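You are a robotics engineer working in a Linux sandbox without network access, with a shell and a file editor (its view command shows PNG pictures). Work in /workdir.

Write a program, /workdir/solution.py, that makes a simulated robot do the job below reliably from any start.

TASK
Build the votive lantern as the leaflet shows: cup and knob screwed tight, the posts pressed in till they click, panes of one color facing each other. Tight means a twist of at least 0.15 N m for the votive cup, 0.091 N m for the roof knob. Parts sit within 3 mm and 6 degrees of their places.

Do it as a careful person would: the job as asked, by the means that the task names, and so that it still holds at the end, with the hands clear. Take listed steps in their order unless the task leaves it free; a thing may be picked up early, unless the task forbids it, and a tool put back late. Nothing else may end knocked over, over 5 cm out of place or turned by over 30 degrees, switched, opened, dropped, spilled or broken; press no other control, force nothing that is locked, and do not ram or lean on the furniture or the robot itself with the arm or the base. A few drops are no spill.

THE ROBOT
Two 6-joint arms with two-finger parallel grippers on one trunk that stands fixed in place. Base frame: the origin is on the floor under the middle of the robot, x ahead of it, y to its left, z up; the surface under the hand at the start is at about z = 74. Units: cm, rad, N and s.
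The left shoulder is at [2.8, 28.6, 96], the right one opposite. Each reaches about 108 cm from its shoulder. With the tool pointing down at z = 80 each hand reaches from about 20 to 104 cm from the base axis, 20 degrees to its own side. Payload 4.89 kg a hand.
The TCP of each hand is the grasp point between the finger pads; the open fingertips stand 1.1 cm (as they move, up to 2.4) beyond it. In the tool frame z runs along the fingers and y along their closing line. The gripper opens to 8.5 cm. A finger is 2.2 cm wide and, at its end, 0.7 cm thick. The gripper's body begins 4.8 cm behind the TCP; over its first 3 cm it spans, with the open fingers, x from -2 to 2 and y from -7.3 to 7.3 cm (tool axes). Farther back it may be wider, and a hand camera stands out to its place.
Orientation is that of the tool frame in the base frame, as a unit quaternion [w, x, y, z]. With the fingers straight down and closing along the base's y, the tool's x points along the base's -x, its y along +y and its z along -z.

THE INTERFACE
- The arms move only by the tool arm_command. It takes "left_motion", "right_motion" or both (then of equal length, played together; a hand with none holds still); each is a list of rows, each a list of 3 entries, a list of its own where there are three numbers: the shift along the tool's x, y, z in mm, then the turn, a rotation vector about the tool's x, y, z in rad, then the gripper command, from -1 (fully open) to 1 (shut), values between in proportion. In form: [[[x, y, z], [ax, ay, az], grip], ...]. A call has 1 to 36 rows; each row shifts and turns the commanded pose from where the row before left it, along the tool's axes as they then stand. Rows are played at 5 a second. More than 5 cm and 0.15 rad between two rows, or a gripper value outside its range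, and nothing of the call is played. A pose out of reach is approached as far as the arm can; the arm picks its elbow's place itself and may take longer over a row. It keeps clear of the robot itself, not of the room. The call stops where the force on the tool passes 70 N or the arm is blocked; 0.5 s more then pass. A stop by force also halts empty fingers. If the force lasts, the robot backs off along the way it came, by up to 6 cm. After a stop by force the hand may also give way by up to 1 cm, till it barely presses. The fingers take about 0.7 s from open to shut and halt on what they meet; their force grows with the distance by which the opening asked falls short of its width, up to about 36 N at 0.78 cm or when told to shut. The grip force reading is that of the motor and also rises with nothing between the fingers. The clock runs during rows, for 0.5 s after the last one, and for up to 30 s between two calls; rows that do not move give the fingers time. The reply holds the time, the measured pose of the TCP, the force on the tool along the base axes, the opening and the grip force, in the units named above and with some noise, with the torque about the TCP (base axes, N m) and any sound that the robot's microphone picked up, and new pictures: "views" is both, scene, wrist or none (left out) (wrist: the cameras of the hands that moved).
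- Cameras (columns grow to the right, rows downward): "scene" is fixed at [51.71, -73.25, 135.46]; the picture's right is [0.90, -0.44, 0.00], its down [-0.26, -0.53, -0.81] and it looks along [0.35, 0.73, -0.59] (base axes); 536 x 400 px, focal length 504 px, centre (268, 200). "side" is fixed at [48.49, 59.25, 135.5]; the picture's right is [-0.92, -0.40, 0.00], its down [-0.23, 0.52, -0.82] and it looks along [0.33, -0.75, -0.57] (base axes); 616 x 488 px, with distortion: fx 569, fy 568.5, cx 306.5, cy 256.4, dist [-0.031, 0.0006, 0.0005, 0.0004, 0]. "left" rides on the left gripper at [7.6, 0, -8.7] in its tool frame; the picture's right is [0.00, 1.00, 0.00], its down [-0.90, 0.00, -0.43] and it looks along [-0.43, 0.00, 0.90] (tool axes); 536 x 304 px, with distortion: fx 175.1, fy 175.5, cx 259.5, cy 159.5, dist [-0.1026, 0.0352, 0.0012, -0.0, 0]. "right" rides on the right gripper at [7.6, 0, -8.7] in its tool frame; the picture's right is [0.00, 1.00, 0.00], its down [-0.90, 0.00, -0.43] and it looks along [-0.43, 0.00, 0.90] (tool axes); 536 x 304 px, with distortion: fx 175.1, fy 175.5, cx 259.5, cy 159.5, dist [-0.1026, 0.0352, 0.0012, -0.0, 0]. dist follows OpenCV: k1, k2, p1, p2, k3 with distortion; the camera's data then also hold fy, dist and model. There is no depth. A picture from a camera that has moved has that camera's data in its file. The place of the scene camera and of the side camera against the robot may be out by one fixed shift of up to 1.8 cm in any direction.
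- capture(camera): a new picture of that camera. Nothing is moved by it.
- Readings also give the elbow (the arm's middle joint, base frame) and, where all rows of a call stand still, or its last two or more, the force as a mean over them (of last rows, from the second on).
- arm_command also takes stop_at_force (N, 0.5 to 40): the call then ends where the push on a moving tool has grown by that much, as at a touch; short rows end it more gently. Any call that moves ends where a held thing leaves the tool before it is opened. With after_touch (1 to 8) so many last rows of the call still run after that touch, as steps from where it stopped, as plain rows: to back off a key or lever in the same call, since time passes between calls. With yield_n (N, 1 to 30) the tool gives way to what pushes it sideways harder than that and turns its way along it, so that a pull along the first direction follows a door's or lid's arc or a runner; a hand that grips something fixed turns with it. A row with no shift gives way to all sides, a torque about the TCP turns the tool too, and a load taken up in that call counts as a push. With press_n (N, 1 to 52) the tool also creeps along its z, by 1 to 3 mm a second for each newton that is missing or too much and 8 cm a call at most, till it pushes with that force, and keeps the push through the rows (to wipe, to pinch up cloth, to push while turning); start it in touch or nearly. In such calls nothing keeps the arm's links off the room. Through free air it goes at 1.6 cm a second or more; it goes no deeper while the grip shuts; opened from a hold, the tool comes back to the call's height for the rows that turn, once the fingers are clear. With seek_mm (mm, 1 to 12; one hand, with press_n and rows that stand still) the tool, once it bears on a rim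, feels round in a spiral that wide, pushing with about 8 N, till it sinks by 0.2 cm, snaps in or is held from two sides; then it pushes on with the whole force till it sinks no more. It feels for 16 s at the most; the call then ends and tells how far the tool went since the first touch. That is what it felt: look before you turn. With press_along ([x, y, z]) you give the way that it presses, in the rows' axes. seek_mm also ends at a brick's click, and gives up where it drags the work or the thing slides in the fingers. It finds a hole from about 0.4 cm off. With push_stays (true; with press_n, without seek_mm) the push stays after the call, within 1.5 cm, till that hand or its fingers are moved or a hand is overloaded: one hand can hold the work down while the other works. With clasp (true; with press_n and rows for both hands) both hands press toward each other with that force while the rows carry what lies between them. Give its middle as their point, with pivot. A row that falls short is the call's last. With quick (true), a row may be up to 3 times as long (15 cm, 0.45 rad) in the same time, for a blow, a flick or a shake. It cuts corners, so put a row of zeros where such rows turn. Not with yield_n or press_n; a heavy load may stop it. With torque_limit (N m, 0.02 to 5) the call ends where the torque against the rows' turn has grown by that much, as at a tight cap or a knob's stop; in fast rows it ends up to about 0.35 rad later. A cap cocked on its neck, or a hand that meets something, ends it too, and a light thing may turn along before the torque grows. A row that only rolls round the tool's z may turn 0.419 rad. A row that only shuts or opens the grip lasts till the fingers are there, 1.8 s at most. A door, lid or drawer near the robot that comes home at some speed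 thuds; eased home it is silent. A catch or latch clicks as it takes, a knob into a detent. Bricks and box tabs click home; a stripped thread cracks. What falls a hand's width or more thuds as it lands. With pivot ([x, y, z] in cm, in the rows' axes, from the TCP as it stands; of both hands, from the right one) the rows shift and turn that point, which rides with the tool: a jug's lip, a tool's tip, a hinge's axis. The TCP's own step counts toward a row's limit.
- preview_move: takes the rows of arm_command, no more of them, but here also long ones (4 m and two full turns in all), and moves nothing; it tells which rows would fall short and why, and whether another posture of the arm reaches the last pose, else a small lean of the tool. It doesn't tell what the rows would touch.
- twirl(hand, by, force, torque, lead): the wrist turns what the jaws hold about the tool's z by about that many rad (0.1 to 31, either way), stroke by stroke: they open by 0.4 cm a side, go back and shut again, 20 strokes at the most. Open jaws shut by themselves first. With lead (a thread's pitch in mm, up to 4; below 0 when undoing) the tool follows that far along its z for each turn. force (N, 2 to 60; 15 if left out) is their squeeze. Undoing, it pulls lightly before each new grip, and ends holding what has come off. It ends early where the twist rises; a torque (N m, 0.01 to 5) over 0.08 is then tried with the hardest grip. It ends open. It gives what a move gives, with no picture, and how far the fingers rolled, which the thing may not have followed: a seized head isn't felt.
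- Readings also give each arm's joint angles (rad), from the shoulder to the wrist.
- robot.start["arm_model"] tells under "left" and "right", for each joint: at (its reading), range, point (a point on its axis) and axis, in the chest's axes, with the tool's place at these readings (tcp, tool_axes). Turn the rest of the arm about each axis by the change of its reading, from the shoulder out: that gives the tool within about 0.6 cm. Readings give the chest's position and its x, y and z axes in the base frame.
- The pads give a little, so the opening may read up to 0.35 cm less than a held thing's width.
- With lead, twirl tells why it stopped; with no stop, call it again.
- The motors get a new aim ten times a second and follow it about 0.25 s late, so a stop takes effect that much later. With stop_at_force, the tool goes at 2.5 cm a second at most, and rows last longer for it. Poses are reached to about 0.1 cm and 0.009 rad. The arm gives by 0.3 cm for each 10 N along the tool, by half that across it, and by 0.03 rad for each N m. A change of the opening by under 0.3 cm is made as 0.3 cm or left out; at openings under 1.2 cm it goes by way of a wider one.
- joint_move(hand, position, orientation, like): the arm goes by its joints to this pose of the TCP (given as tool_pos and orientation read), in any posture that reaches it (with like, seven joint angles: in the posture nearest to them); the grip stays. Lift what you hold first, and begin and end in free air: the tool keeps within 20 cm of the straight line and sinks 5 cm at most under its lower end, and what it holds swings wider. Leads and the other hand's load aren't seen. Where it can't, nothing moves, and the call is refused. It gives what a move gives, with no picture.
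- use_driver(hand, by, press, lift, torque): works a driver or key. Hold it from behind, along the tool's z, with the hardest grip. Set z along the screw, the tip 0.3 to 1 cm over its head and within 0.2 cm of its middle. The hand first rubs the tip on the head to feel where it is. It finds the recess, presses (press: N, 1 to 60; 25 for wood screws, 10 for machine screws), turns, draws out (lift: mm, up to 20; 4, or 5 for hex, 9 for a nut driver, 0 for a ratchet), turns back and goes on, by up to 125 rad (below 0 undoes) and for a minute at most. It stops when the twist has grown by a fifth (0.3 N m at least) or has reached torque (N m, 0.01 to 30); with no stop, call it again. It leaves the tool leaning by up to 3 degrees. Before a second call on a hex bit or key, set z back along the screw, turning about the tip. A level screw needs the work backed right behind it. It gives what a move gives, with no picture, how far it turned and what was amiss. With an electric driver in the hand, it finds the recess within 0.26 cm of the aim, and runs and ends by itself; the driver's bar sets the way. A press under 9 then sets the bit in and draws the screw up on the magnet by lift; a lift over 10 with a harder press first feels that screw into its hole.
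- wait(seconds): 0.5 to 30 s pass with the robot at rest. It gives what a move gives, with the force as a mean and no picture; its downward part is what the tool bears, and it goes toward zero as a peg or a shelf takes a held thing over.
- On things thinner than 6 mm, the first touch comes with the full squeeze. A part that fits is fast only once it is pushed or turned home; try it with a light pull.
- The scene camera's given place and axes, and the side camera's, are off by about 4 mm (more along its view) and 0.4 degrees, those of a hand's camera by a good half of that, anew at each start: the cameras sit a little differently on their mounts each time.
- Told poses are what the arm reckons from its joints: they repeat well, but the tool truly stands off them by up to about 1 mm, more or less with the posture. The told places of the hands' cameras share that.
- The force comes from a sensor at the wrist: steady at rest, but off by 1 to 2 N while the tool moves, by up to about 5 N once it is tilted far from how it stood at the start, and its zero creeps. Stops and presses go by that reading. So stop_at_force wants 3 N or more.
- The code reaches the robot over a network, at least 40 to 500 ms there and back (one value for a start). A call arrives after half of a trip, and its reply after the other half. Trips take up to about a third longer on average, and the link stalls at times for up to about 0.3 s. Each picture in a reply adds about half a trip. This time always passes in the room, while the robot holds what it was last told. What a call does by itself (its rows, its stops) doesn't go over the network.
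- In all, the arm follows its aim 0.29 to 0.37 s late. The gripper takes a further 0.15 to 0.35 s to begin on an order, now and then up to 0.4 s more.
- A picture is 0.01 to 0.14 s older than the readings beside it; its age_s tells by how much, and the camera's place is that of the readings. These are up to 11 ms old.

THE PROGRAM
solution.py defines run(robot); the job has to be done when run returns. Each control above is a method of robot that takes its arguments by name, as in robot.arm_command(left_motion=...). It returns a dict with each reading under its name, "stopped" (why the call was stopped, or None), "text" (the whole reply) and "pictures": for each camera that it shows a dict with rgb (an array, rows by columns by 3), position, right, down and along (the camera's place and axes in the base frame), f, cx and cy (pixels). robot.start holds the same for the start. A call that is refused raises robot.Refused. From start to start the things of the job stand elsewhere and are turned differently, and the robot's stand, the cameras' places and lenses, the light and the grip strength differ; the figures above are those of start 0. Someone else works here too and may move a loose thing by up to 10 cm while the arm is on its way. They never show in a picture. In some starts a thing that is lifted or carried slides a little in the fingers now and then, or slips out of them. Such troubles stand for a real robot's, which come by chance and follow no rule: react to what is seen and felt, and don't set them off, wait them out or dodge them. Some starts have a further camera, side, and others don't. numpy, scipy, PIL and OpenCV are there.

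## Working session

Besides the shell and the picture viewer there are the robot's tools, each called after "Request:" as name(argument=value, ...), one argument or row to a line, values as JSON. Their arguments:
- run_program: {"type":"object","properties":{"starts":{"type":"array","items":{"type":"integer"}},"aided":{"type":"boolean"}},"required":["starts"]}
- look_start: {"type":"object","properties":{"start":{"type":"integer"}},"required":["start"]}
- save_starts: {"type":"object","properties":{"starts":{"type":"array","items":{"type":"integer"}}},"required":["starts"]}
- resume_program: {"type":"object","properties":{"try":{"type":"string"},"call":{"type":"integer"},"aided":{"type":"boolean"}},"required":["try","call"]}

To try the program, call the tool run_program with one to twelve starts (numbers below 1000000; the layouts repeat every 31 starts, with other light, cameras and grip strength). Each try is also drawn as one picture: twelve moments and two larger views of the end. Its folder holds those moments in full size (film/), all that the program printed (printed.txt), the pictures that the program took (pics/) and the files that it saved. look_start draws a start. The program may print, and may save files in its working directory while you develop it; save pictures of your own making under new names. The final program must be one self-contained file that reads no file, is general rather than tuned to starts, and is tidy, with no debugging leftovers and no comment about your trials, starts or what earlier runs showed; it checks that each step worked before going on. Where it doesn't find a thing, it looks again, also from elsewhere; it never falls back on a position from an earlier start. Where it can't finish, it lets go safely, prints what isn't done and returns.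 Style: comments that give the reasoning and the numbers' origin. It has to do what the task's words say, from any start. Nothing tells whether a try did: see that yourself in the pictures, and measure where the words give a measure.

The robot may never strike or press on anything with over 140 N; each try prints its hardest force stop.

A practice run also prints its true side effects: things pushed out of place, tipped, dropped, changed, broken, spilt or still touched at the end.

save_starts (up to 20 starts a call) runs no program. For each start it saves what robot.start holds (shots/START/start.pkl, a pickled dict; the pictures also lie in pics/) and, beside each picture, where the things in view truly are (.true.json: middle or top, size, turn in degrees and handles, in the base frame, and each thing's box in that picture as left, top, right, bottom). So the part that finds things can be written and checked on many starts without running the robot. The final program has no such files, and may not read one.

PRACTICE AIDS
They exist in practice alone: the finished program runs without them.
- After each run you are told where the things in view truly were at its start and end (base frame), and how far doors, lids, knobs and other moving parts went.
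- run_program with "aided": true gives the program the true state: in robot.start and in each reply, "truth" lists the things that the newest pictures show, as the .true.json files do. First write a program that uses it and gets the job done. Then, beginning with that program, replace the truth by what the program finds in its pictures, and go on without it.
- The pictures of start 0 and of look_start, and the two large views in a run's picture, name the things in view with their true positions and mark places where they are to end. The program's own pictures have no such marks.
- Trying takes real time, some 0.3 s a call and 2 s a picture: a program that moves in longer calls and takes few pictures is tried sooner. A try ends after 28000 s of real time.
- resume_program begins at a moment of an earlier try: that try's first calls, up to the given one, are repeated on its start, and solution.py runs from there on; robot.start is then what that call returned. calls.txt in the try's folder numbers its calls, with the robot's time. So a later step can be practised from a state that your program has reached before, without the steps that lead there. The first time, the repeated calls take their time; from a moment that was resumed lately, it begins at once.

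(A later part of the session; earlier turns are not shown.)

View /workdir/tmp/a.png

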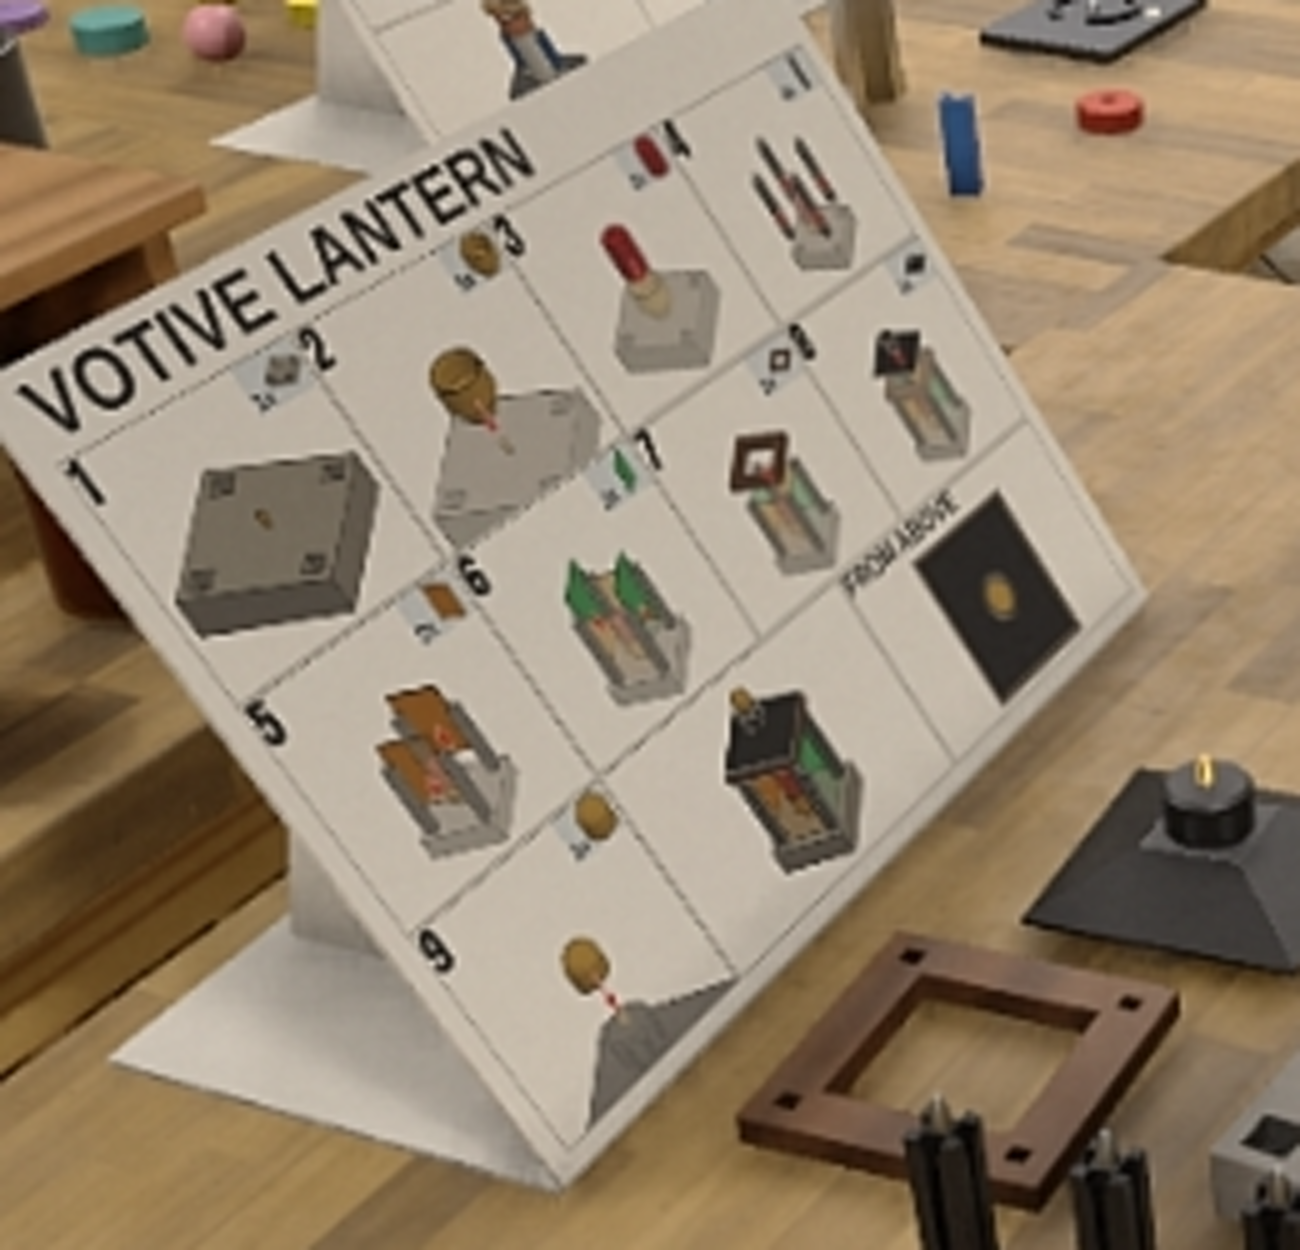

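View /workdir/tmp/b.png

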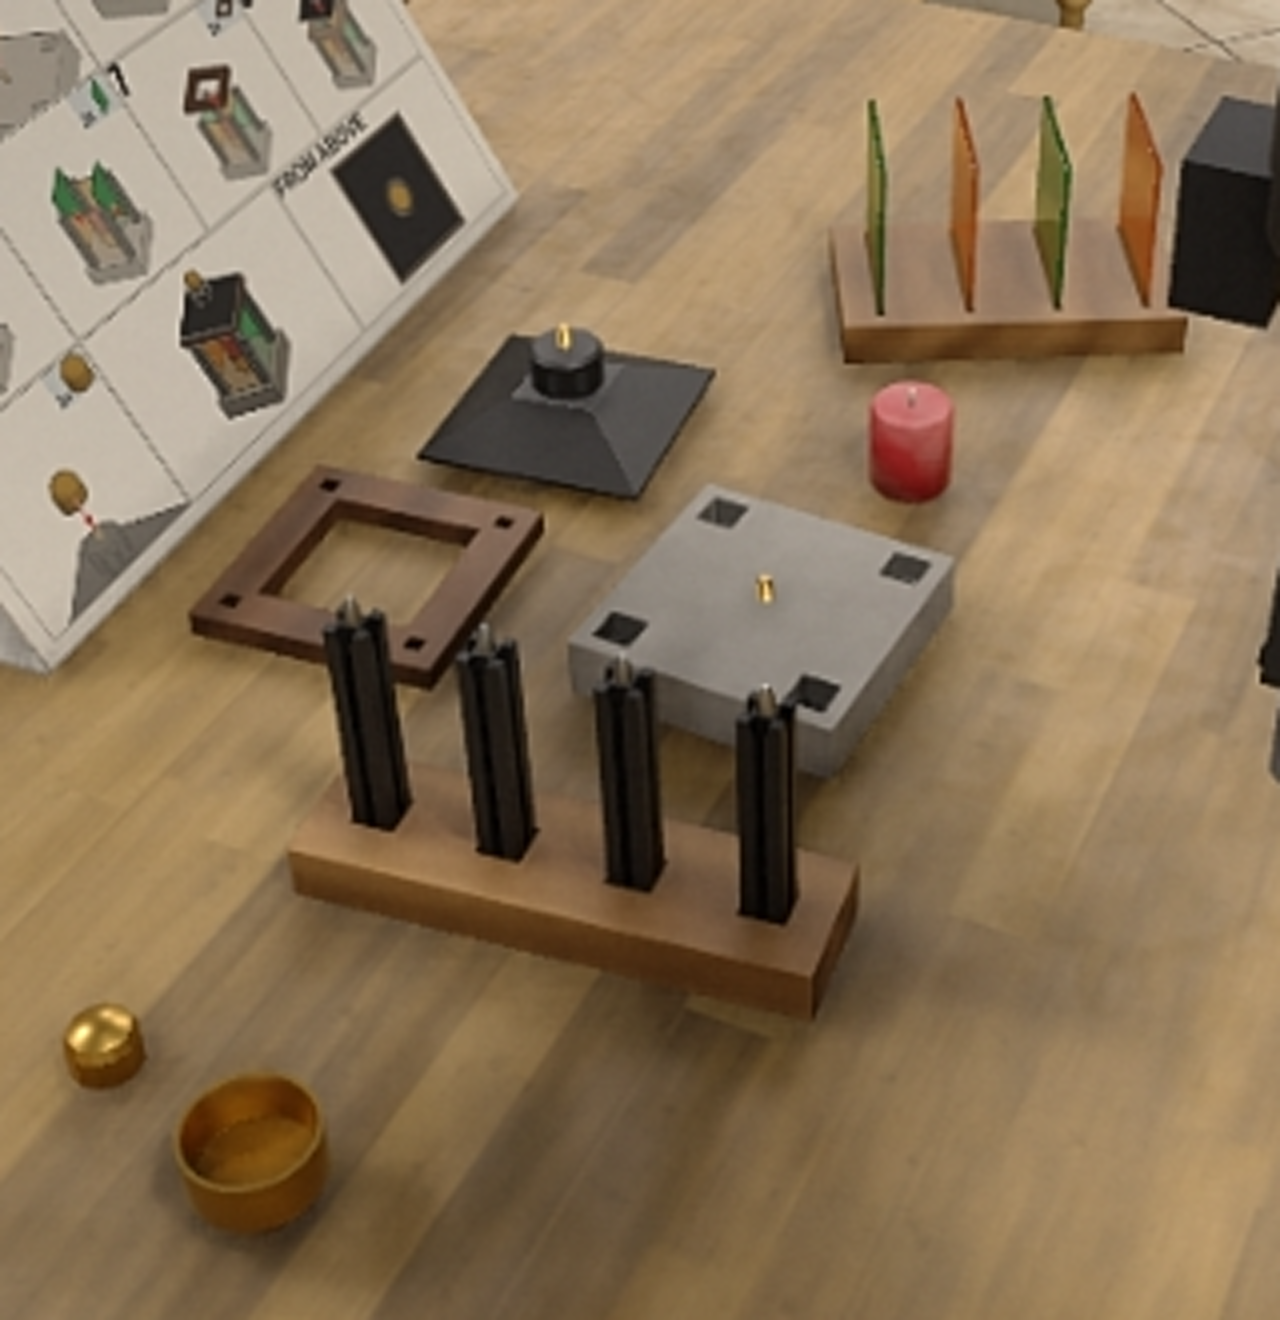

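```bash
cd /workdir; python3 - <<'E'
import cv2,numpy as np
for name,rng in (('m1',range(0,12)),('m2',range(12,24)),('m3',range(24,31))):
    ims=[]
    for i in rng:
        im=cv2.imread(f'shots/{i}/pics/000_scene.png'); im=cv2.resize(im,(536,400)); cv2.putText(im,str(i),(5,25),0,1,(0,255,255),2); ims.append(im)
    while len(ims)%3: ims.append(ims[0]*0)
    cv2.imwrite(f'tmp/{name}.png',np.vstack([np.hstack(ims[k:k+3]) for k in range(0,len(ims),3)]))
import json,glob,pickle
for i in range(31):
    th={}
    for f in sorted(glob.glob(f'shots/{i}/pics/*.true.json')):
        for t in json.load(open(f))['things']:
            th[(t['name'],tuple(t['centre']))]=t
    def g(n): return [t for k,t in sorted(th.items()) if t['name']==n or (n=='pane' and t['name'].endswith(' pane'))]
    out=f'{i:2d} '
    for n in ['lantern base','votive cup','votive candle','lantern post','pane','lantern top frame','lantern roof','roof knob']:
        ts=g(n)
        c=np.mean([t['centre'] for t in ts],0)
        out+=f"{n.split()[-1]}({c[0]:.0f},{c[1]:.0f}" + (f",{ts[0]['yaw']:.0f}" if n in('lantern base','lantern post','pane') else '')+") "
        if n=='pane': out+=''.join(t['name'][0] for t in sorted(ts,key=lambda t:t['centre'][0]))+' '
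    print(out, set(t['foot_top_z'][0] for t in g('lantern base')))
    if i==0: S={t['name']:t['size'] for t in th.values()}
    for t in th.values():
        if S.get(t['name'])!=t['size']: print('     ',t['name'],t['size']); S[t['name']]=t['size']
E
```

```text
 0 base(80,-5,177) cup(83,25) candle(79,-19) post(80,10,6) pane(80,-35,-63) ogog frame(97,-3) roof(95,-16) knob(91,23)  {74.0}
 1 base(78,-4,-86) cup(67,28) candle(58,-3) post(86,22,-27) pane(90,-26,-88) ogog frame(94,4) roof(95,-11) knob(72,-16)  {74.0}
      glass pane holder [10.0, 17.0, 2.2]
 2 base(64,13,88) cup(91,27) candle(69,-16) post(83,16,-4) pane(91,-24,-94) ogog frame(81,3) roof(96,-8) knob(81,-14)  {74.0}
 3 base(61,-10,-13) cup(61,8) candle(88,-30) post(85,19,-22) pane(71,-28,-72) ogog frame(90,5) roof(94,-10) knob(72,-16)  {74.0}
 4 base(76,5,-80) cup(64,-5) candle(60,8) post(76,27,10) pane(86,-21,-109) ogog frame(93,14) roof(92,-5) knob(98,34)  {74.0}
 5 base(77,-4,23) cup(93,19) candle(63,3) post(75,15,-17) pane(72,-24,-122) ogog frame(93,7) roof(94,-8) knob(60,-9)  {74.0}
 6 base(62,-8,-176) cup(66,11) candle(74,-14) post(82,7,-9) pane(70,-38,-81) ogog frame(90,-6) roof(88,-22) knob(100,8)  {74.0}
 7 base(65,1,-53) cup(72,26) candle(64,-18) post(87,16,3) pane(82,-31,-103) ogog frame(91,3) roof(88,-15) knob(79,0)  {74.0}
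 8 base(67,11,-112) cup(88,38) candle(83,-4) post(87,28,3) pane(88,-19,-82) ogog frame(92,15) roof(98,-2) knob(102,32)  {74.0}
 9 base(64,-23,90) cup(66,16) candle(71,-7) post(86,13,0) pane(90,-30,-102) ogog frame(88,-10) roof(67,5) knob(84,23)  {74.0}
10 base(82,-3,-91) cup(69,-10) candle(80,12) post(87,20,2) pane(76,-22,-89) ogog frame(97,5) roof(96,-10) knob(70,10)  {74.0}
11 base(60,-17,-23) cup(74,-24) candle(98,-38) post(74,4,6) pane(81,-37,-94) ogog frame(94,-6) roof(94,-23) knob(89,12)  {74.0}
12 base(75,-2,112) cup(97,20) candle(60,-14) post(78,12,-5) pane(90,-33,-87) ogog frame(91,-0) roof(93,-19) knob(79,24)  {74.0}
13 base(79,4,-102) cup(96,31) candle(74,-18) post(79,26,10) pane(92,-22,-106) ogog frame(99,12) roof(95,-5) knob(75,18)  {74.0}
14 base(76,-7,-68) cup(60,-4) candle(97,-29) post(81,22,9) pane(80,-30,-109) ogog frame(92,5) roof(94,-12) knob(71,8)  {74.0}
15 base(75,-5,108) cup(74,9) candle(57,-9) post(84,18,0) pane(75,-28,-94) ogog frame(92,3) roof(93,-14) knob(59,5)  {74.0}
16 base(69,12,178) cup(71,-12) candle(90,-14) post(76,0,1) pane(75,-35,-95) ogog frame(97,-3) roof(96,-30) knob(78,-22)  {74.0}
17 base(77,4,-89) cup(80,34) candle(62,4) post(82,21,4) pane(68,-18,-127) ogog frame(94,6) roof(94,-14) knob(82,-8)  {74.0}
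18 base(65,-2,-114) cup(79,-8) candle(71,-25) post(85,24,-1) pane(87,-23,-126) ogog frame(90,12) roof(91,-4) knob(57,13)  {74.0}
19 base(61,1,157) cup(86,31) candle(80,-9) post(83,23,-1) pane(86,-23,-115) ogog frame(91,11) roof(91,-6) knob(78,8)  {74.0}
20 base(77,1,-89) cup(60,6) candle(78,-11) post(84,19,1) pane(78,-26,-57) ogog frame(94,8) roof(94,-9) knob(68,19)  {74.0}
21 base(79,-7,176) cup(60,-13) candle(92,-42) post(85,15,20) pane(76,-31,-88) ogog frame(94,-1) roof(94,-16) knob(64,-28)  {74.0}
22 base(69,-6,-116) cup(71,11) candle(70,-22) post(86,19,9) pane(83,-27,-91) ogog frame(92,5) roof(94,-10) knob(95,-28)  {74.0}
23 base(84,-3,-36) cup(73,-14) candle(66,4) post(79,21,39) pane(97,-24,-81) ogog frame(91,13) roof(102,2) knob(73,2)  {74.0}
24 base(65,-5,-150) cup(79,1) candle(93,-28) post(75,20,20) pane(72,-29,-91) ogog frame(93,4) roof(86,-16) knob(53,-13)  {74.0}
25 base(74,-15,-153) cup(87,22) candle(67,12) post(82,12,-2) pane(69,-33,-120) ogog frame(92,-8) roof(92,-22) knob(69,-0)  {74.0}
26 base(71,4,-84) cup(57,8) candle(75,-10) post(83,27,37) pane(82,-25,-115) ogog frame(88,9) roof(89,-7) knob(56,15)  {74.0}
27 base(76,2,-172) cup(98,29) candle(64,-9) post(73,26,-4) pane(87,-21,-70) ogog frame(91,18) roof(92,-5) knob(62,10)  {74.0}
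28 base(79,-6,-87) cup(66,-5) candle(76,-36) post(73,11,-4) pane(72,-21,-83) ogog frame(94,11) roof(92,-10) knob(62,-12)  {74.0}
29 base(63,-1,116) cup(81,6) candle(65,-14) post(78,20,-18) pane(81,-26,-83) ogog frame(93,6) roof(90,-9) knob(79,-3)  {74.0}
30 base(63,3,114) cup(68,-18) candle(81,2) post(71,32,-14) pane(84,-19,-79) ogog frame(91,19) roof(92,0) knob(67,22)  {74.0}
```

View /workdir/tmp/m1.png

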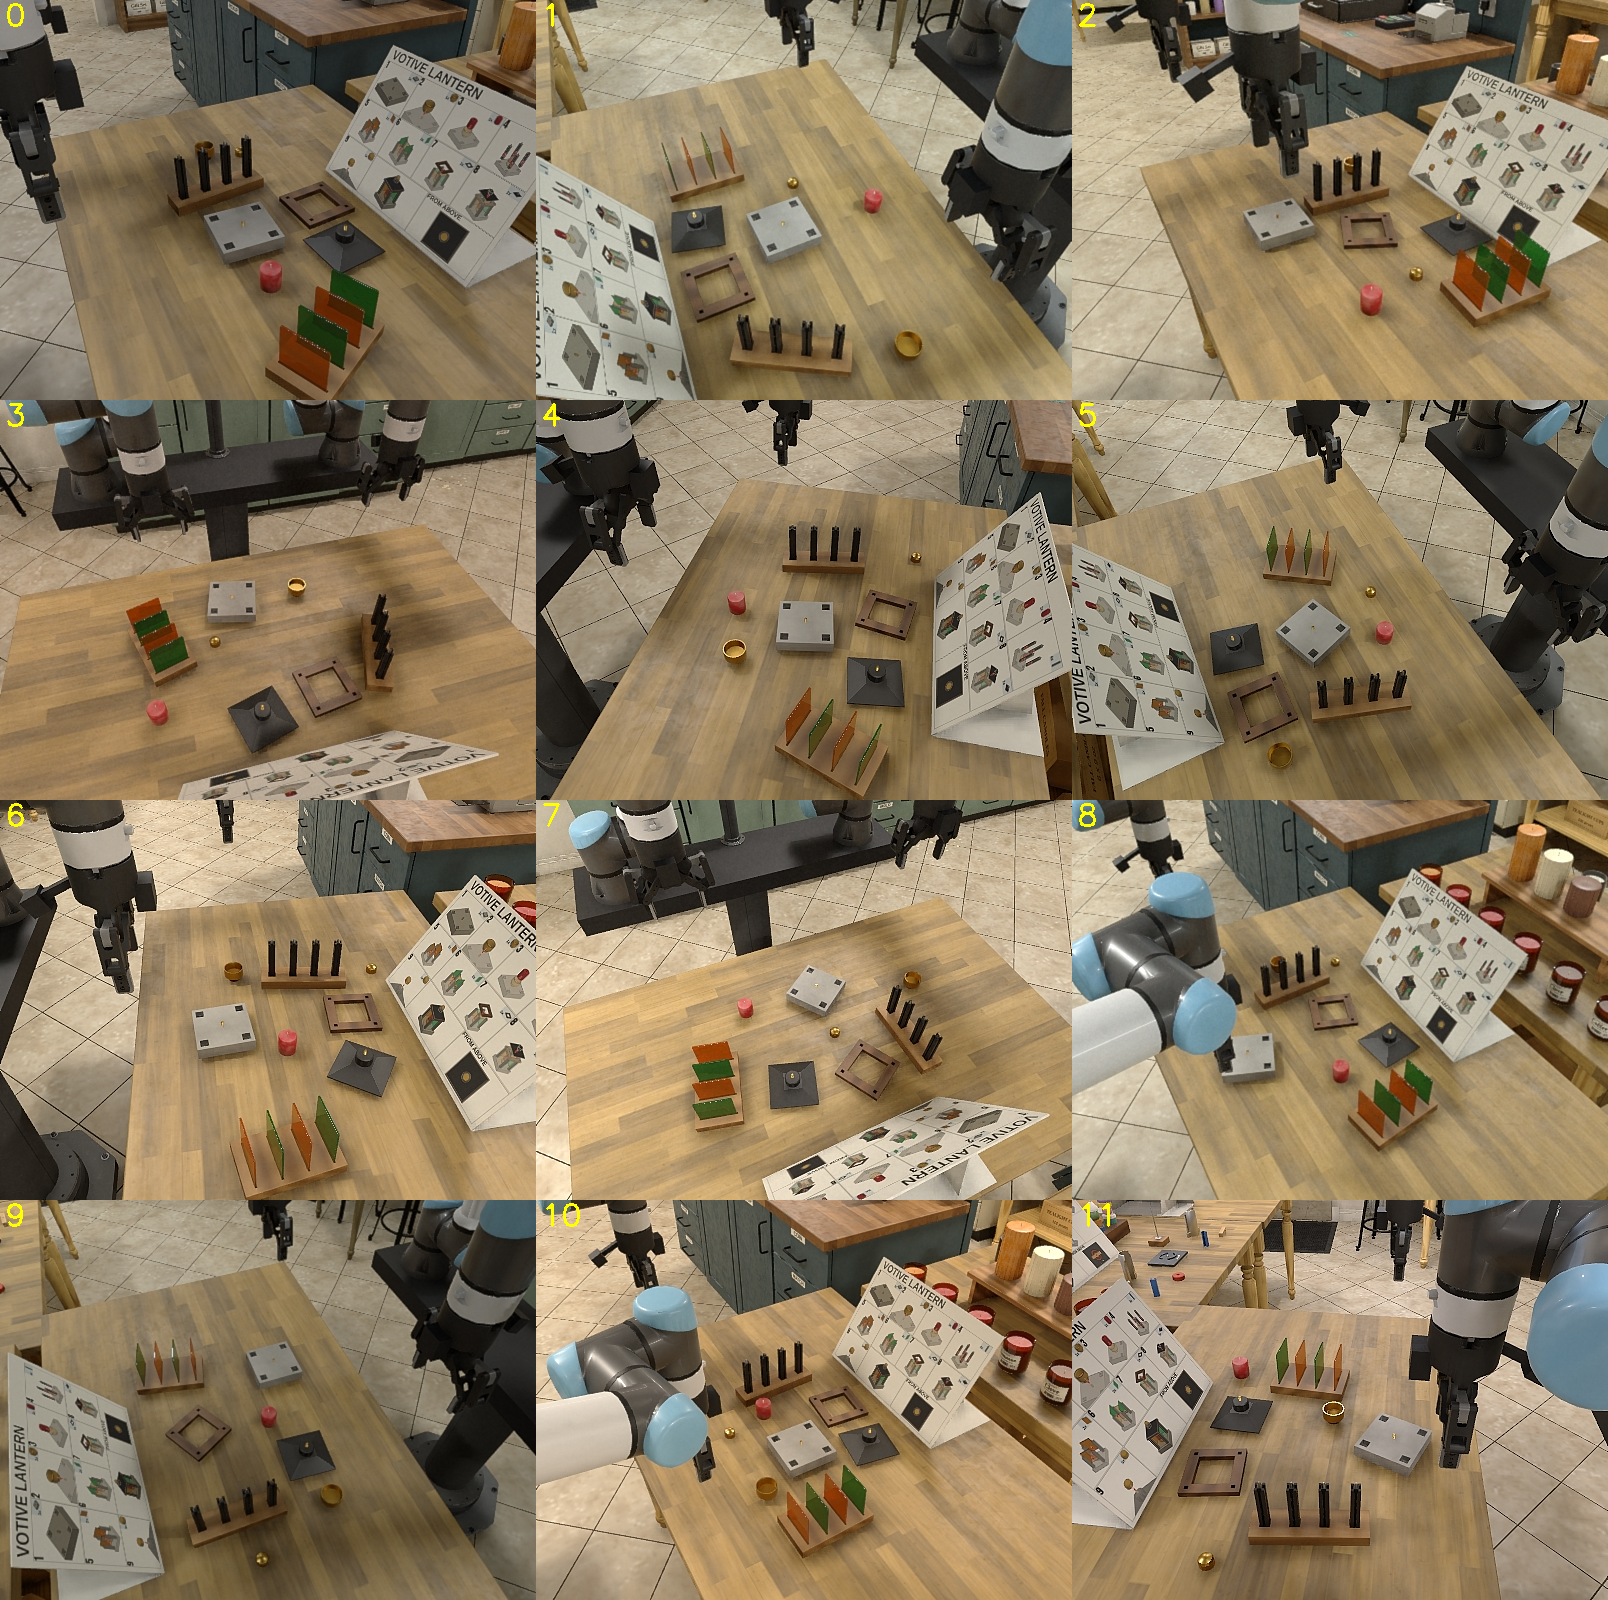

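View /workdir/tmp/m2.png

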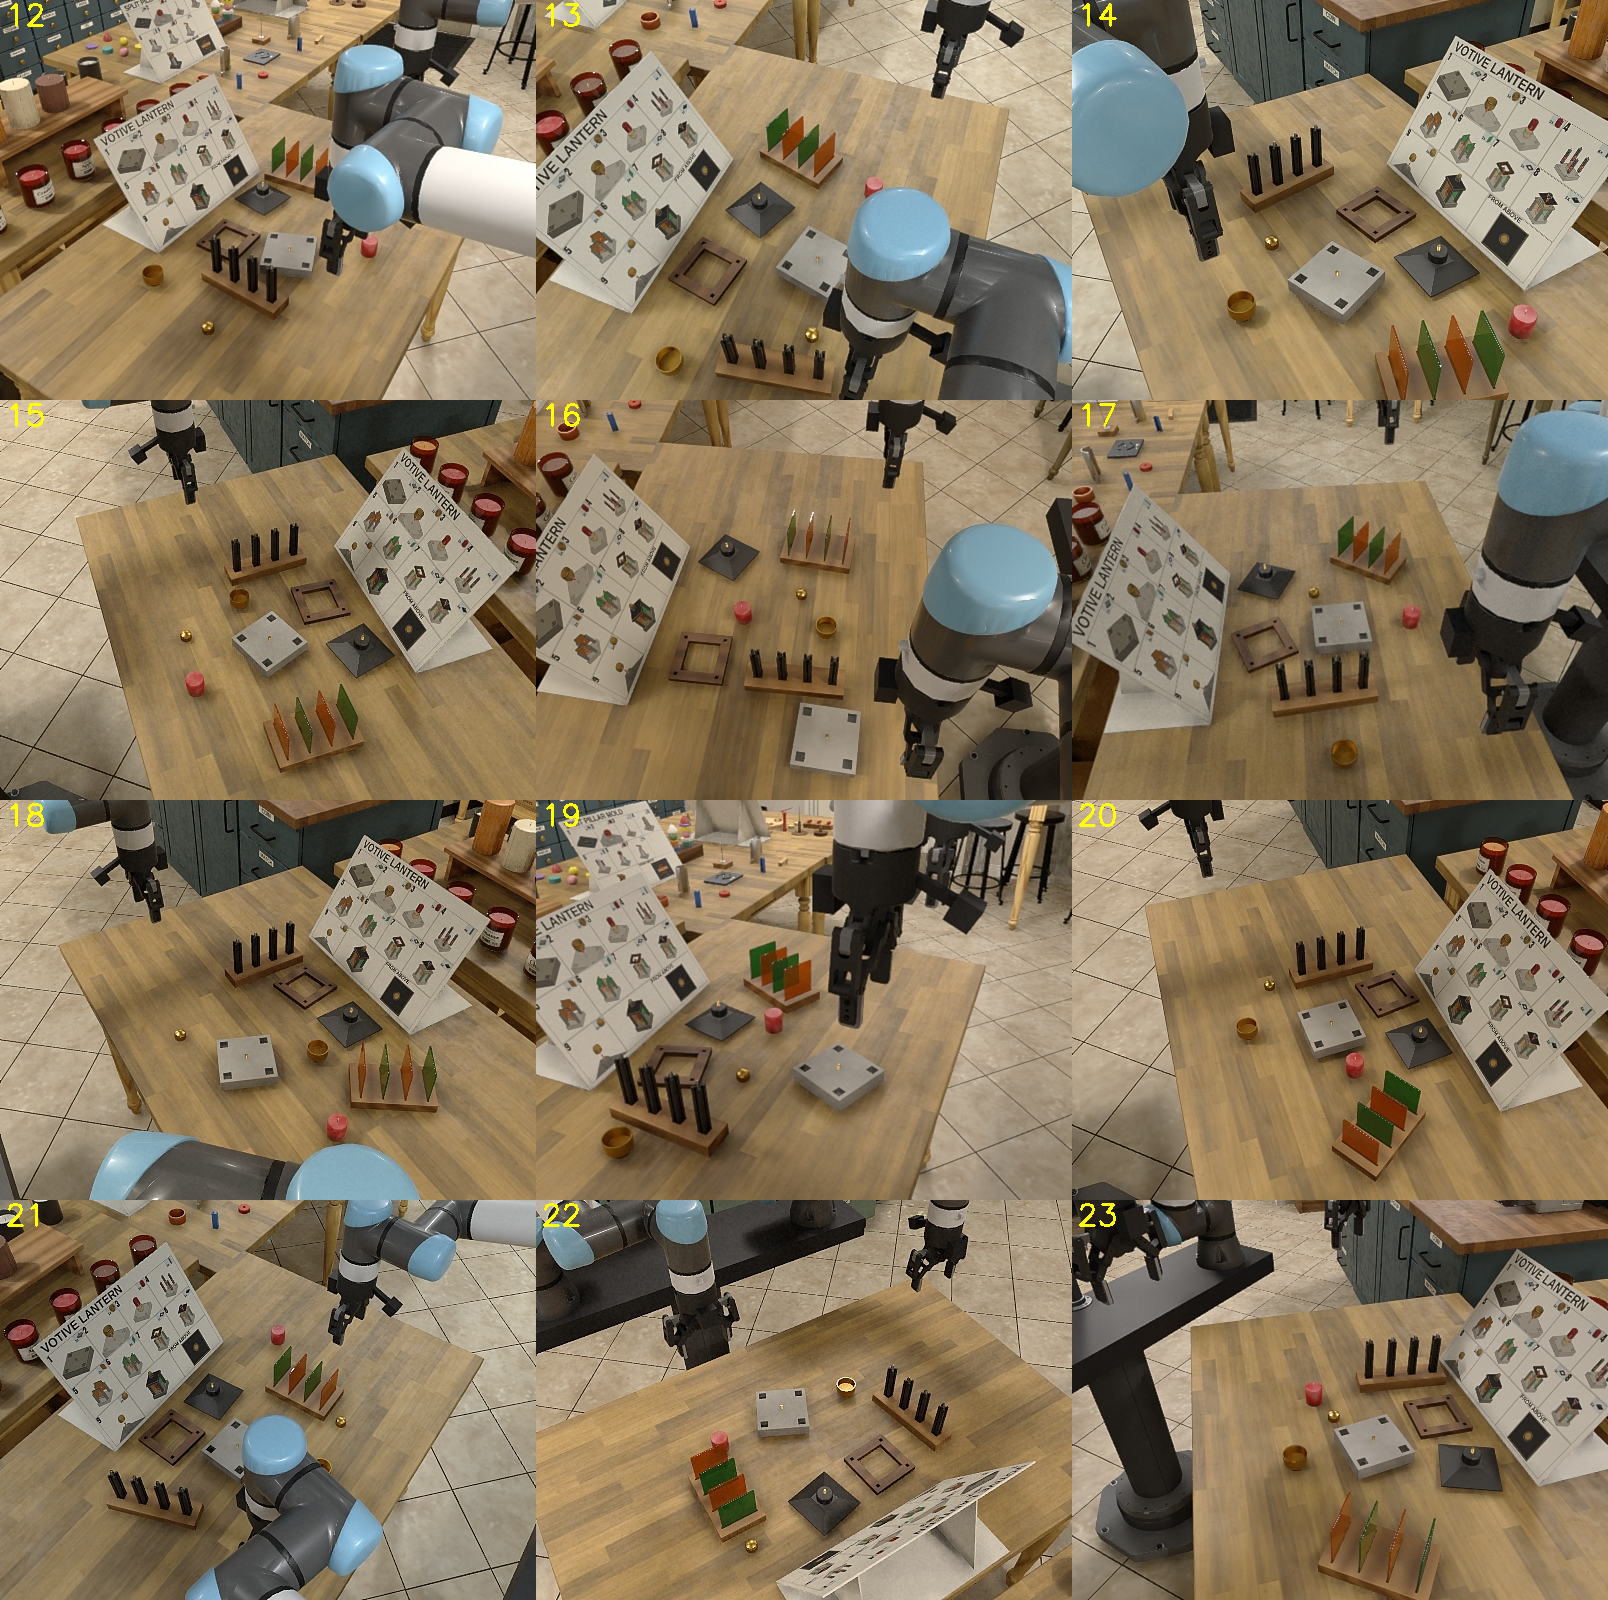

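```bash
mkdir -p /workdir/dev; cd /workdir; cat > dev/lib0.py <<'E'
import math, pickle, os, time
import numpy as np, cv2
from scipy.spatial.transform import Rotation as Rot

def rotz(a): return Rot.from_rotvec([0,0,a]).as_matrix()
def rotv(v): return Rot.from_rotvec(v).as_matrix()
DOWN=np.array([[-1.,0,0],[0,1,0],[0,0,-1]])
def tool_R(yaw,tilt=0.):
    "yaw: direction in which the camera looks (tool -x); tilt>0 fingers point that way"
    return rotz(yaw)@rotv([0,-tilt,0])@DOWN
def q2R(q): return Rot.from_quat([q[1],q[2],q[3],q[0]]).as_matrix()
LOG=[]
class Bot:
    def __init__(s,robot):
        s.r=robot; s.last=robot.start; s.grip={'left':-1.,'right':-1.}
    def pose(s,h): return np.array(s.last[h+'_tool_pos'],float), q2R(s.last[h+'_orientation'])
    def rows(s,h,p,R,step=4.,grip=None,rstep=0.14):
        p0,R0=s.pose(h); p=np.array(p,float)
        rv=Rot.from_matrix(R0.T@R).as_rotvec()
        n=max(1,math.ceil(np.linalg.norm(p-p0)/step),math.ceil(np.linalg.norm(rv)/rstep))
        g=s.grip[h] if grip is None else grip; s.grip[h]=g
        out=[];Rc=R0
        for i in range(n):
            out.append([(Rc.T@(p-p0)/n*10).tolist(),(rv/n).tolist(),g]); Rc=Rc@rotv(rv/n)
        return out
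    def cmd(s,h,rows,**kw):
        for i in range(0,len(rows),36):
            s.last=s.r.arm_command(**{h+'_motion':rows[i:i+36]},**kw)
            if s.last['stopped']: print('STOP',s.last['stopped']); break
        return s.last
    def move(s,h,p,R,step=4.,grip=None,**kw):
        r=s.cmd(h,s.rows(h,p,R,step,grip),**kw)
        pp,RR=s.pose(h)
        print('move',h,np.round(p,2),'err',np.round(pp-p,2),np.round(Rot.from_matrix(RR.T@R).as_rotvec(),3),'t',r['t'],'F',r[h+'_contact_force'])
        return r
    def snap(s,cam,tag=''):
        r=s.r.capture(camera=cam)
        LOG.append((tag,cam,{k:v for k,v in r.items()}))
        return r
    def save(s,name='log.pkl'):
        pickle.dump(LOG,open(name,'wb'))
def truth(robot):
    T={}
    for t in robot.start['truth']:
        T.setdefault(t['name'],[]).append(t)
    return T
E
cat > dev/ex1.py <<'E'
def run(robot):
    print(os.getcwd(), os.listdir('.'), os.path.exists('/workdir/dev'))
    print(type(robot.start['truth']), robot.start['truth'] if not isinstance(robot.start['truth'],list) else robot.start['truth'][:2])
    print([a for a in dir(robot) if not a.startswith('_')])
    b=Bot(robot); h='left'
    r=b.move(h,[66,12,98],tool_R(0)); print(r['text'])
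    r=b.snap(h,'a'); print(r.keys(), r['text'])
    # posts from above
    for yaw in (0.1,-0.7,0.9):
        b.move(h,[74,9.5,92],tool_R(yaw)); b.snap(h,'post')
    b.move(h,[72.8,9.3,89],tool_R(0.1)); b.snap(h,'post')
    b.move(h,[76,9.6,88.5],tool_R(0.1)); b.snap(h,'post')
    b.move(h,[76,9.6,96],tool_R(0.1))
    b.move(h,[83,25,96],tool_R(0.1))
    b.move(h,[83,25,82],tool_R(0.0)); b.snap(h,'cup')
    b.move(h,[89,24,80],tool_R(0.0)); b.snap(h,'knob')
    b.move(h,[83,25,100],tool_R(0.0))
    b.move(h,[55,30,100],tool_R(0.0))
    h='right'
    b.move(h,[70,-8,98],tool_R(0)); b.snap(h,'wide')
    b.move(h,[79.6,-5.2,92],tool_R(0)); b.snap(h,'base')
    for yaw in (0,0.8,1.6,-0.8):
        b.move(h,[79.6,-5.2,90],tool_R(yaw)); b.snap(h,'base')
    b.move(h,[79.6,-5.2,90],tool_R(0))
    b.move(h,[81,-5.2,81],tool_R(0)); b.snap(h,'base')
    b.move(h,[81,-5.2,92],tool_R(0))
    b.move(h,[92,-5,86],tool_R(0.3,0.4)); b.snap(h,'frame')
    b.move(h,[92,-16,86],tool_R(0.3,0.4)); b.snap(h,'roof')
    b.move(h,[80,-19,92],tool_R(0)); b.snap(h,'candle')
    b.move(h,[79,-19,82],tool_R(0)); b.snap(h,'candle')
    b.move(h,[80,-19,95],tool_R(0))
    b.move(h,[78,-36,90],tool_R(0.47)); b.snap(h,'pane')
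    b.move(h,[78,-36,90],tool_R(0.47+1.57)); b.snap(h,'pane')
    b.move(h,[78,-36,100],tool_R(0))
    b.move(h,[80,-8,105],tool_R(0.1,0.9)); b.snap(h,'leaflet')
    b.move(h,[98,-8,100],tool_R(0.1,1.0)); b.snap(h,'leaflet')
    b.snap('scene'); b.snap('side')
    b.save()
E
cat dev/lib0.py dev/ex1.py > solution.py
```

```text
(no output)
```

Request:
run_program(
  starts=[0],
  aided=true,
)

```text
start 0: the program ran to its end; ended at 63 s after 56 calls; force stops 0; side effects: none; picture: runs/003_start0/film.png
truly, at the start (base frame, cm): lantern base middle [79.6, -5.2, 76.0], turned 177.0 degrees; votive candle middle [78.7, -18.8, 76.1], turned -48.0 degrees; orange glass pane middle [74.1, -37.8, 79.3], turned -63.0 degrees; green glass pane middle [78.0, -35.8, 79.3], turned -63.0 degrees; orange glass pane middle [81.9, -33.8, 79.3], turned -63.0 degrees; green glass pane middle [85.9, -31.8, 79.3], turned -63.0 degrees; lantern top frame middle [97.2, -2.6, 74.6], turned -85.0 degrees; lantern roof middle [94.9, -16.3, 76.8], turned -83.0 degrees; votive cup middle [83.2, 25.4, 75.7], turned 41.0 degrees; lantern post middle [72.8, 9.3, 80.5], turned 6.0 degrees; lantern post middle [77.8, 9.9, 80.5], turned 6.0 degrees; lantern post middle [82.7, 10.4, 80.5], turned 6.0 degrees; lantern post middle [87.7, 11.0, 80.5], turned 6.0 degrees; roof knob middle [91.3, 23.0, 75.0], turned -152.0 degrees; lantern post holder middle [80.3, 10.2, 75.2], turned 6.0 degrees
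truly, at the end (base frame, cm): lantern base middle [79.6, -5.2, 76.0], turned 177.0 degrees; votive candle middle [78.7, -18.8, 76.1], turned -48.0 degrees; orange glass pane middle [74.1, -37.8, 79.3], turned -63.0 degrees; green glass pane middle [78.0, -35.8, 79.3], turned -63.0 degrees; orange glass pane middle [81.9, -33.8, 79.3], turned -63.0 degrees; green glass pane middle [85.9, -31.8, 79.3], turned -63.0 degrees; lantern top frame middle [97.2, -2.6, 74.6], turned -85.0 degrees; lantern roof middle [94.9, -16.3, 76.8], turned -83.0 degrees; votive cup middle [83.2, 25.4, 75.7], turned 41.0 degrees; lantern post middle [72.8, 9.3, 80.5], turned 6.0 degrees; lantern post middle [77.8, 9.9, 80.5], turned 6.0 degrees; lantern post middle [82.7, 10.4, 80.5], turned 6.0 degrees; lantern post middle [87.7, 11.0, 80.5], turned 6.0 degrees; roof knob middle [91.3, 23.0, 75.0], turned -152.0 degrees; lantern leaflet middle [116.4, -12.5, 87.3], turned -87.0 degrees; lantern post holder middle [80.3, 10.2, 75.2], turned 6.0 degrees
.01 -0.05 -0.01] [-0.002 -0.006  0.   ] t 11.7 F [-0.6, 0.0, 0.4]
move left [76.   9.6 96. ] err [ 0.01  0.07 -0.05] [-0.004 -0.002  0.   ] t 12.9 F [-0.2, -0.1, -0.1]
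move left [83 25 96] err [-0.1  -0.01  0.1 ] [0.002 0.002 0.   ] t 14.7 F [-0.5, -0.6, 0.5]
move left [83 25 82] err [ 0.07 -0.06 -0.04] [0.    0.004 0.004] t 16.2 F [-0.5, 0.0, 0.1]
move left [89 24 80] err [ 0.    0.03 -0.01] [ 0.006 -0.006 -0.006] t 17.5 F [-0.5, -0.3, 0.1]
move left [ 83  25 100] err [-0.07  0.14 -0.03] [-0.004  0.004  0.004] t 19.6 F [-0.4, -0.3, -0.2]
move left [ 55  30 100] err [-0.06  0.   -0.05] [-0.002  0.004 -0.006] t 21.9 F [0.0, 0.1, 0.0]
move right [70 -8 98] err [-0.01  0.01 -0.08] [ 0.    -0.002  0.   ] t 24.4 F [0.0, 0.0, 0.5]
move right [79.6 -5.2 92. ] err [0.01 0.01 0.01] [-0.002 -0.002  0.   ] t 25.9 F [-0.2, 0.5, -0.5]
move right [79.6 -5.2 90. ] err [0.02 0.02 0.07] [ 0.     0.    -0.002] t 26.9 F [-0.2, 0.3, 0.0]
move right [79.6 -5.2 90. ] err [0.01 0.02 0.07] [ 0.     0.    -0.001] t 29.0 F [0.7, 0.9, 0.3]
move right [79.6 -5.2 90. ] err [ 0.03  0.01 -0.01] [-0.007 -0.002  0.005] t 31.1 F [0.2, -0.3, -0.3]
move right [79.6 -5.2 90. ] err [ 0.    0.   -0.05] [-0.001 -0.002  0.003] t 35.6 F [0.1, -0.1, -0.2]
move right [79.6 -5.2 90. ] err [ 0.01 -0.04  0.05] [ 0.    -0.002 -0.004] t 37.6 F [-0.4, 0.4, 0.7]
move right [81.  -5.2 81. ] err [ 0.09  0.07 -0.08] [0.006 0.    0.004] t 39.0 F [0.6, -0.1, 0.1]
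move right [81.  -5.2 92. ] err [-0.11  0.   -0.03] [-0.006  0.006 -0.004] t 40.4 F [0.8, -0.1, -0.7]
move right [92 -5 86] err [-0.04  0.05  0.04] [ 0.006 -0.008 -0.002] t 42.0 F [-0.5, 0.4, 0.6]
move right [ 92 -16  86] err [ 0.04  0.01 -0.04] [0.002 0.003 0.001] t 43.6 F [-0.3, 0.0, 0.3]
move right [ 80 -19  92] err [0.   0.01 0.04] [-0.006  0.008  0.   ] t 45.2 F [0.2, 0.2, -0.9]
move right [ 79 -19  82] err [-0.07  0.04 -0.04] [ 0.006 -0.004  0.   ] t 46.7 F [-0.3, -0.1, 0.6]
move right [ 80 -19  95] err [-0.01  0.04 -0.01] [-0.004 -0.004  0.   ] t 48.4 F [0.2, 0.1, 0.3]
move right [ 78 -36  90] err [ 0.05 -0.07 -0.03] [0.002 0.009 0.001] t 50.1 F [0.0, -0.5, -0.3]
move right [ 78 -36  90] err [ 0.    0.04 -0.04] [ 0.002 -0.004  0.003] t 53.5 F [0.2, 0.5, 0.5]
move right [ 78 -36 100] err [0.   0.08 0.03] [ 0.002 -0.002 -0.004] t 57.3 F [0.6, -0.2, -0.1]
move right [ 80  -8 105] err [ 0.09  0.01 -0.07] [-0.001 -0.005  0.   ] t 60.6 F [-0.9, 1.4, 0.7]
move right [ 98  -8 100] err [-0.02 -0.05  0.07] [ 0.    -0.004  0.   ] t 62.5 F [-0.7, 2.0, 0.7]
```

```bash
cd /workdir; ls runs/003_start0 runs/003_start0/pics; head -50 runs/003_start0/printed.txt | cut -c1-600; head -5 runs/003_start0/calls.txt | cut -c1-300
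```

```text
runs/003_start0:
calls.txt
film
film.png
log.pkl
pics
printed.txt
solution.py

runs/003_start0/pics:
000_left.json
000_left.png
000_right.json
000_right.png
000_scene.json
000_scene.png
000_side.json
000_side.png
002_left.json
002_left.png
004_left.json
004_left.png
007_left.json
007_left.png
009_left.json
009_left.png
012_left.json
012_left.png
014_left.json
014_left.png
019_left.json
019_left.png
021_left.json
021_left.png
026_right.json
026_right.png
028_right.json
028_right.png
030_right.json
030_right.png
033_right.json
033_right.png
035_right.json
035_right.png
038_right.json
038_right.png
041_right.json
041_right.png
045_right.json
045_right.png
047_right.json
047_right.png
049_right.json
049_right.png
051_right.json
051_right.png
055_right.json
055_right.png
058_right.json
058_right.png
062_right.json
062_right.png
064_right.json
064_right.png
065_scene.json
065_scene.png
066_side.json
066_side.png
/workdir/runs/003_start0 ['.link', 'solution.py', 'printed.txt', 'pics'] True
<class 'list'> [{'name': 'lantern base', 'centre': [79.6, -5.2, 76.0], 'size': [11.8, 11.8, 4.0], 'yaw': 177.0, 'tilt': 0, 'foot_top_z': [74.0, 78.0]}, {'name': 'votive candle', 'centre': [78.7, -18.8, 76.1], 'size': [3.8, 3.8, 4.3], 'yaw': -48.0, 'tilt': 0, 'foot_top_z': [74.0, 78.3]}]
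['Refused', 'start']
move left [66 12 98] err [-0.07  0.03 -0.02] [ 0.002 -0.002  0.   ] t 1.5 F [-0.1, -0.2, 0.2]
t: 1.5
left_tool_pos: [65.93, 12.03, 97.98]
left_orientation: [-0.001, 0.0, 1.0, 0.001]
left_contact_force: [-0.1, -0.2, 0.2]
left_ft_torque: [0.0, -0.01, 0.0]
left_opening: 8.53
left_finger_force: 0.1
left_joint angles: [0.262, 0.449, 0.0, 1.435, 1.881, 1.571, 0.262]
left_elbow: [23.59, 36.47, 134.29]
right_tool_pos: [49.94, -25.46, 107.5]
right_orientation: [0.001, 0.001, 1.0, 0.0]
right_contact_force: [0.0, -0.2, 0.1]
right_ft_torque: [0.03, 0.01, -0.01]
right_opening: 8.53
right_finger_force: 0.1
right_joint angles: [0.072, -0.086, 0.0, 1.827, 1.742, 1.571, 0.072]
right_elbow: [2.3, -41.61, 138.29]
left joints allow a turn about the tool's z of: [3.316, -2.793]
chest position: [-0.0, 0.01, 96.01]
chest axes: [[1.0, -0.0001, 0.0], [0.0001, 1.0, 0.0001], [0.0, -0.0001, 1.0]]
dict_keys(['stopped', 'text', 'taken', 'truth', 'pictures']) taken
move left [74.   9.5 92. ] err [ 0.   -0.05  0.02] [-0.002  0.002  0.   ] t 3.0 F [-0.3, -0.2, 0.5]
move left [74.   9.5 92. ] err [0.04 0.   0.03] [-0.004  0.006  0.002] t 5.1 F [-0.3, 0.1, 0.3]
move left [74.   9.5 92. ] err [0.05 0.   0.04] [ 0.003  0.004 -0.002] t 8.3 F [-0.2, 0.0, 0.1]
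move left [72.8  9.3 89. ] err [0.05 0.05 0.03] [0.006 0.002 0.   ] t 10.4 F [0.1, -0.7, -0.6]
move left [76.   9.6 88.5] err [-0.01 -0.05 -0.01] [-0.002 -0.006  0.   ] t 11.7 F [-0.6, 0.0, 0.4]
move left [76.   9.6 96. ] err [ 0.01  0.07 -0.05] [-0.004 -0.002  0.   ] t 12.9 F [-0.2, -0.1, -0.1]
move left [83 25 96] err [-0.1  -0.01  0.1 ] [0.002 0.002 0.   ] t 14.7 F [-0.5, -0.6, 0.5]
move left [83 25 82] err [ 0.07 -0.06 -0.04] [0.    0.004 0.004] t 16.2 F [-0.5, 0.0, 0.1]
move left [89 24 80] err [ 0.    0.03 -0.01] [ 0.006 -0.006 -0.006] t 17.5 F [-0.5, -0.3, 0.1]
move left [ 83  25 100] err [-0.07  0.14 -0.03] [-0.004  0.004  0.004] t 19.6 F [-0.4, -0.3, -0.2]
move left [ 55  30 100] err [-0.06  0.   -0.05] [-0.002  0.004 -0.006] t 21.9 F [0.0, 0.1, 0.0]
move right [70 -8 98] err [-0.01  0.01 -0.08] [ 0.    -0.002  0.   ] t 24.4 F [0.0, 0.0, 0.5]
move right [79.6 -5.2 92. ] err [0.01 0.01 0.01] [-0.002 -0.002  0.   ] t 25.9 F [-0.2, 0.5, -0.5]
move right [79.6 -5.2 90. ] err [0.02 0.02 0.07] [ 0.     0.    -0.002] t 26.9 F [-0.2, 0.3, 0.0]
move right [79.6 -5.2 90. ] err [0.01 0.02 0.07] [ 0.     0.    -0.001] t 29.0 F [0.7, 0.9, 0.3]
move right [79.6 -5.2 90. ] err [ 0.03  0.01 -0.01] [-0.007 -0.002  0.005] t 31.1 F [0.2, -0.3, -0.3]
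move right [79.6 -5.2 90. ] err [ 0.    0.   -0.05] [-0.001 -0.002  0.003] t 35.6 F [0.1, -0.1, -0.2]
move right [79.6 -5.2 90. ] err [ 0.01 -0.04  0.05] [ 0.    -0.002 -0.004] t 37.6 F [-0.4, 0.4, 0.7]
move right [81.  -5.2 81. ] err [ 0.09  0.07 -0.08] [0.006 0.    0.004] t 39.0 F [0.6, -0.1, 0.1]
move right [81.  -5.2 92. ] err [-0.11  0.   -0.03] [-0.006  0.006 -0.004] t 40.4 F [0.8, -0.1, -0.7]
move right [92 -5 86] err [-0.04  0.05  0.04] [ 0.006 -0.008 -0.002] t 42.0 F [-0.5, 0.4, 0.6]
move right [ 92 -16  86] err [ 0.04  0.01 -0.04] [0.002 0.003 0.001] t 43.6 F [-0.3, 0.0, 0.3]
move right [ 80 -19  92] err [0.   0.01 0.04] [-0.006  0.008  0.   ] t 45.2 F [0.2, 0.2, -0.9]
move right [ 79 -19  82] err [-0.07  0.04 -0.04] [ 0.006 -0.004  0.   ] t 46.7 F [-0.3, -0.1, 0.6]
move right [ 80 -19  95] err [-0.01  0.04 -0.01] [-0.004 -0.004  0.   ] t 48.4 F [0.2, 0.1, 0.3]
1 1.5 s arm_command
2 1.6 s capture
3 3.0 s arm_command
4 3.1 s capture
5 5.1 s arm_command
```

```bash
cd /workdir; cat > tmp/mont.py <<'E'
import sys,cv2,numpy as np,os
# mont.py out cols scale [crop x0,y0,x1,y1] files...
out,cols,s=sys.argv[1],int(sys.argv[2]),float(sys.argv[3]); fs=sys.argv[4:]
crop=None
if ',' in fs[0]: crop=list(map(int,fs[0].split(','))); fs=fs[1:]
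ims=[]
for f in fs:
    im=cv2.imread(f)
    if crop: im=im[crop[1]:crop[3],crop[0]:crop[2]]
    im=cv2.resize(im,None,fx=s,fy=s,interpolation=cv2.INTER_CUBIC)
    if ims: im=cv2.resize(im,ims[0].shape[1::-1])
    cv2.putText(im,os.path.basename(f)[:-4],(3,14),0,.5,(0,255,255),1); ims.append(im)
while len(ims)%cols: ims.append(ims[0]*0)
cv2.imwrite(out,np.vstack([np.hstack(ims[k:k+cols]) for k in range(0,len(ims),cols)]))
E
P=runs/003_start0/pics; python3 tmp/mont.py tmp/a.png 3 1 $P/0{02,04,07,09,12,14,19,21}_left.png $P/0{26,28,30,33,35,38,41,45,47,49,51,55,58}_right.png; python3 tmp/mont.py tmp/b.png 1 2.5 $P/0{62,64}_right.png
```

```text
(no output)
```

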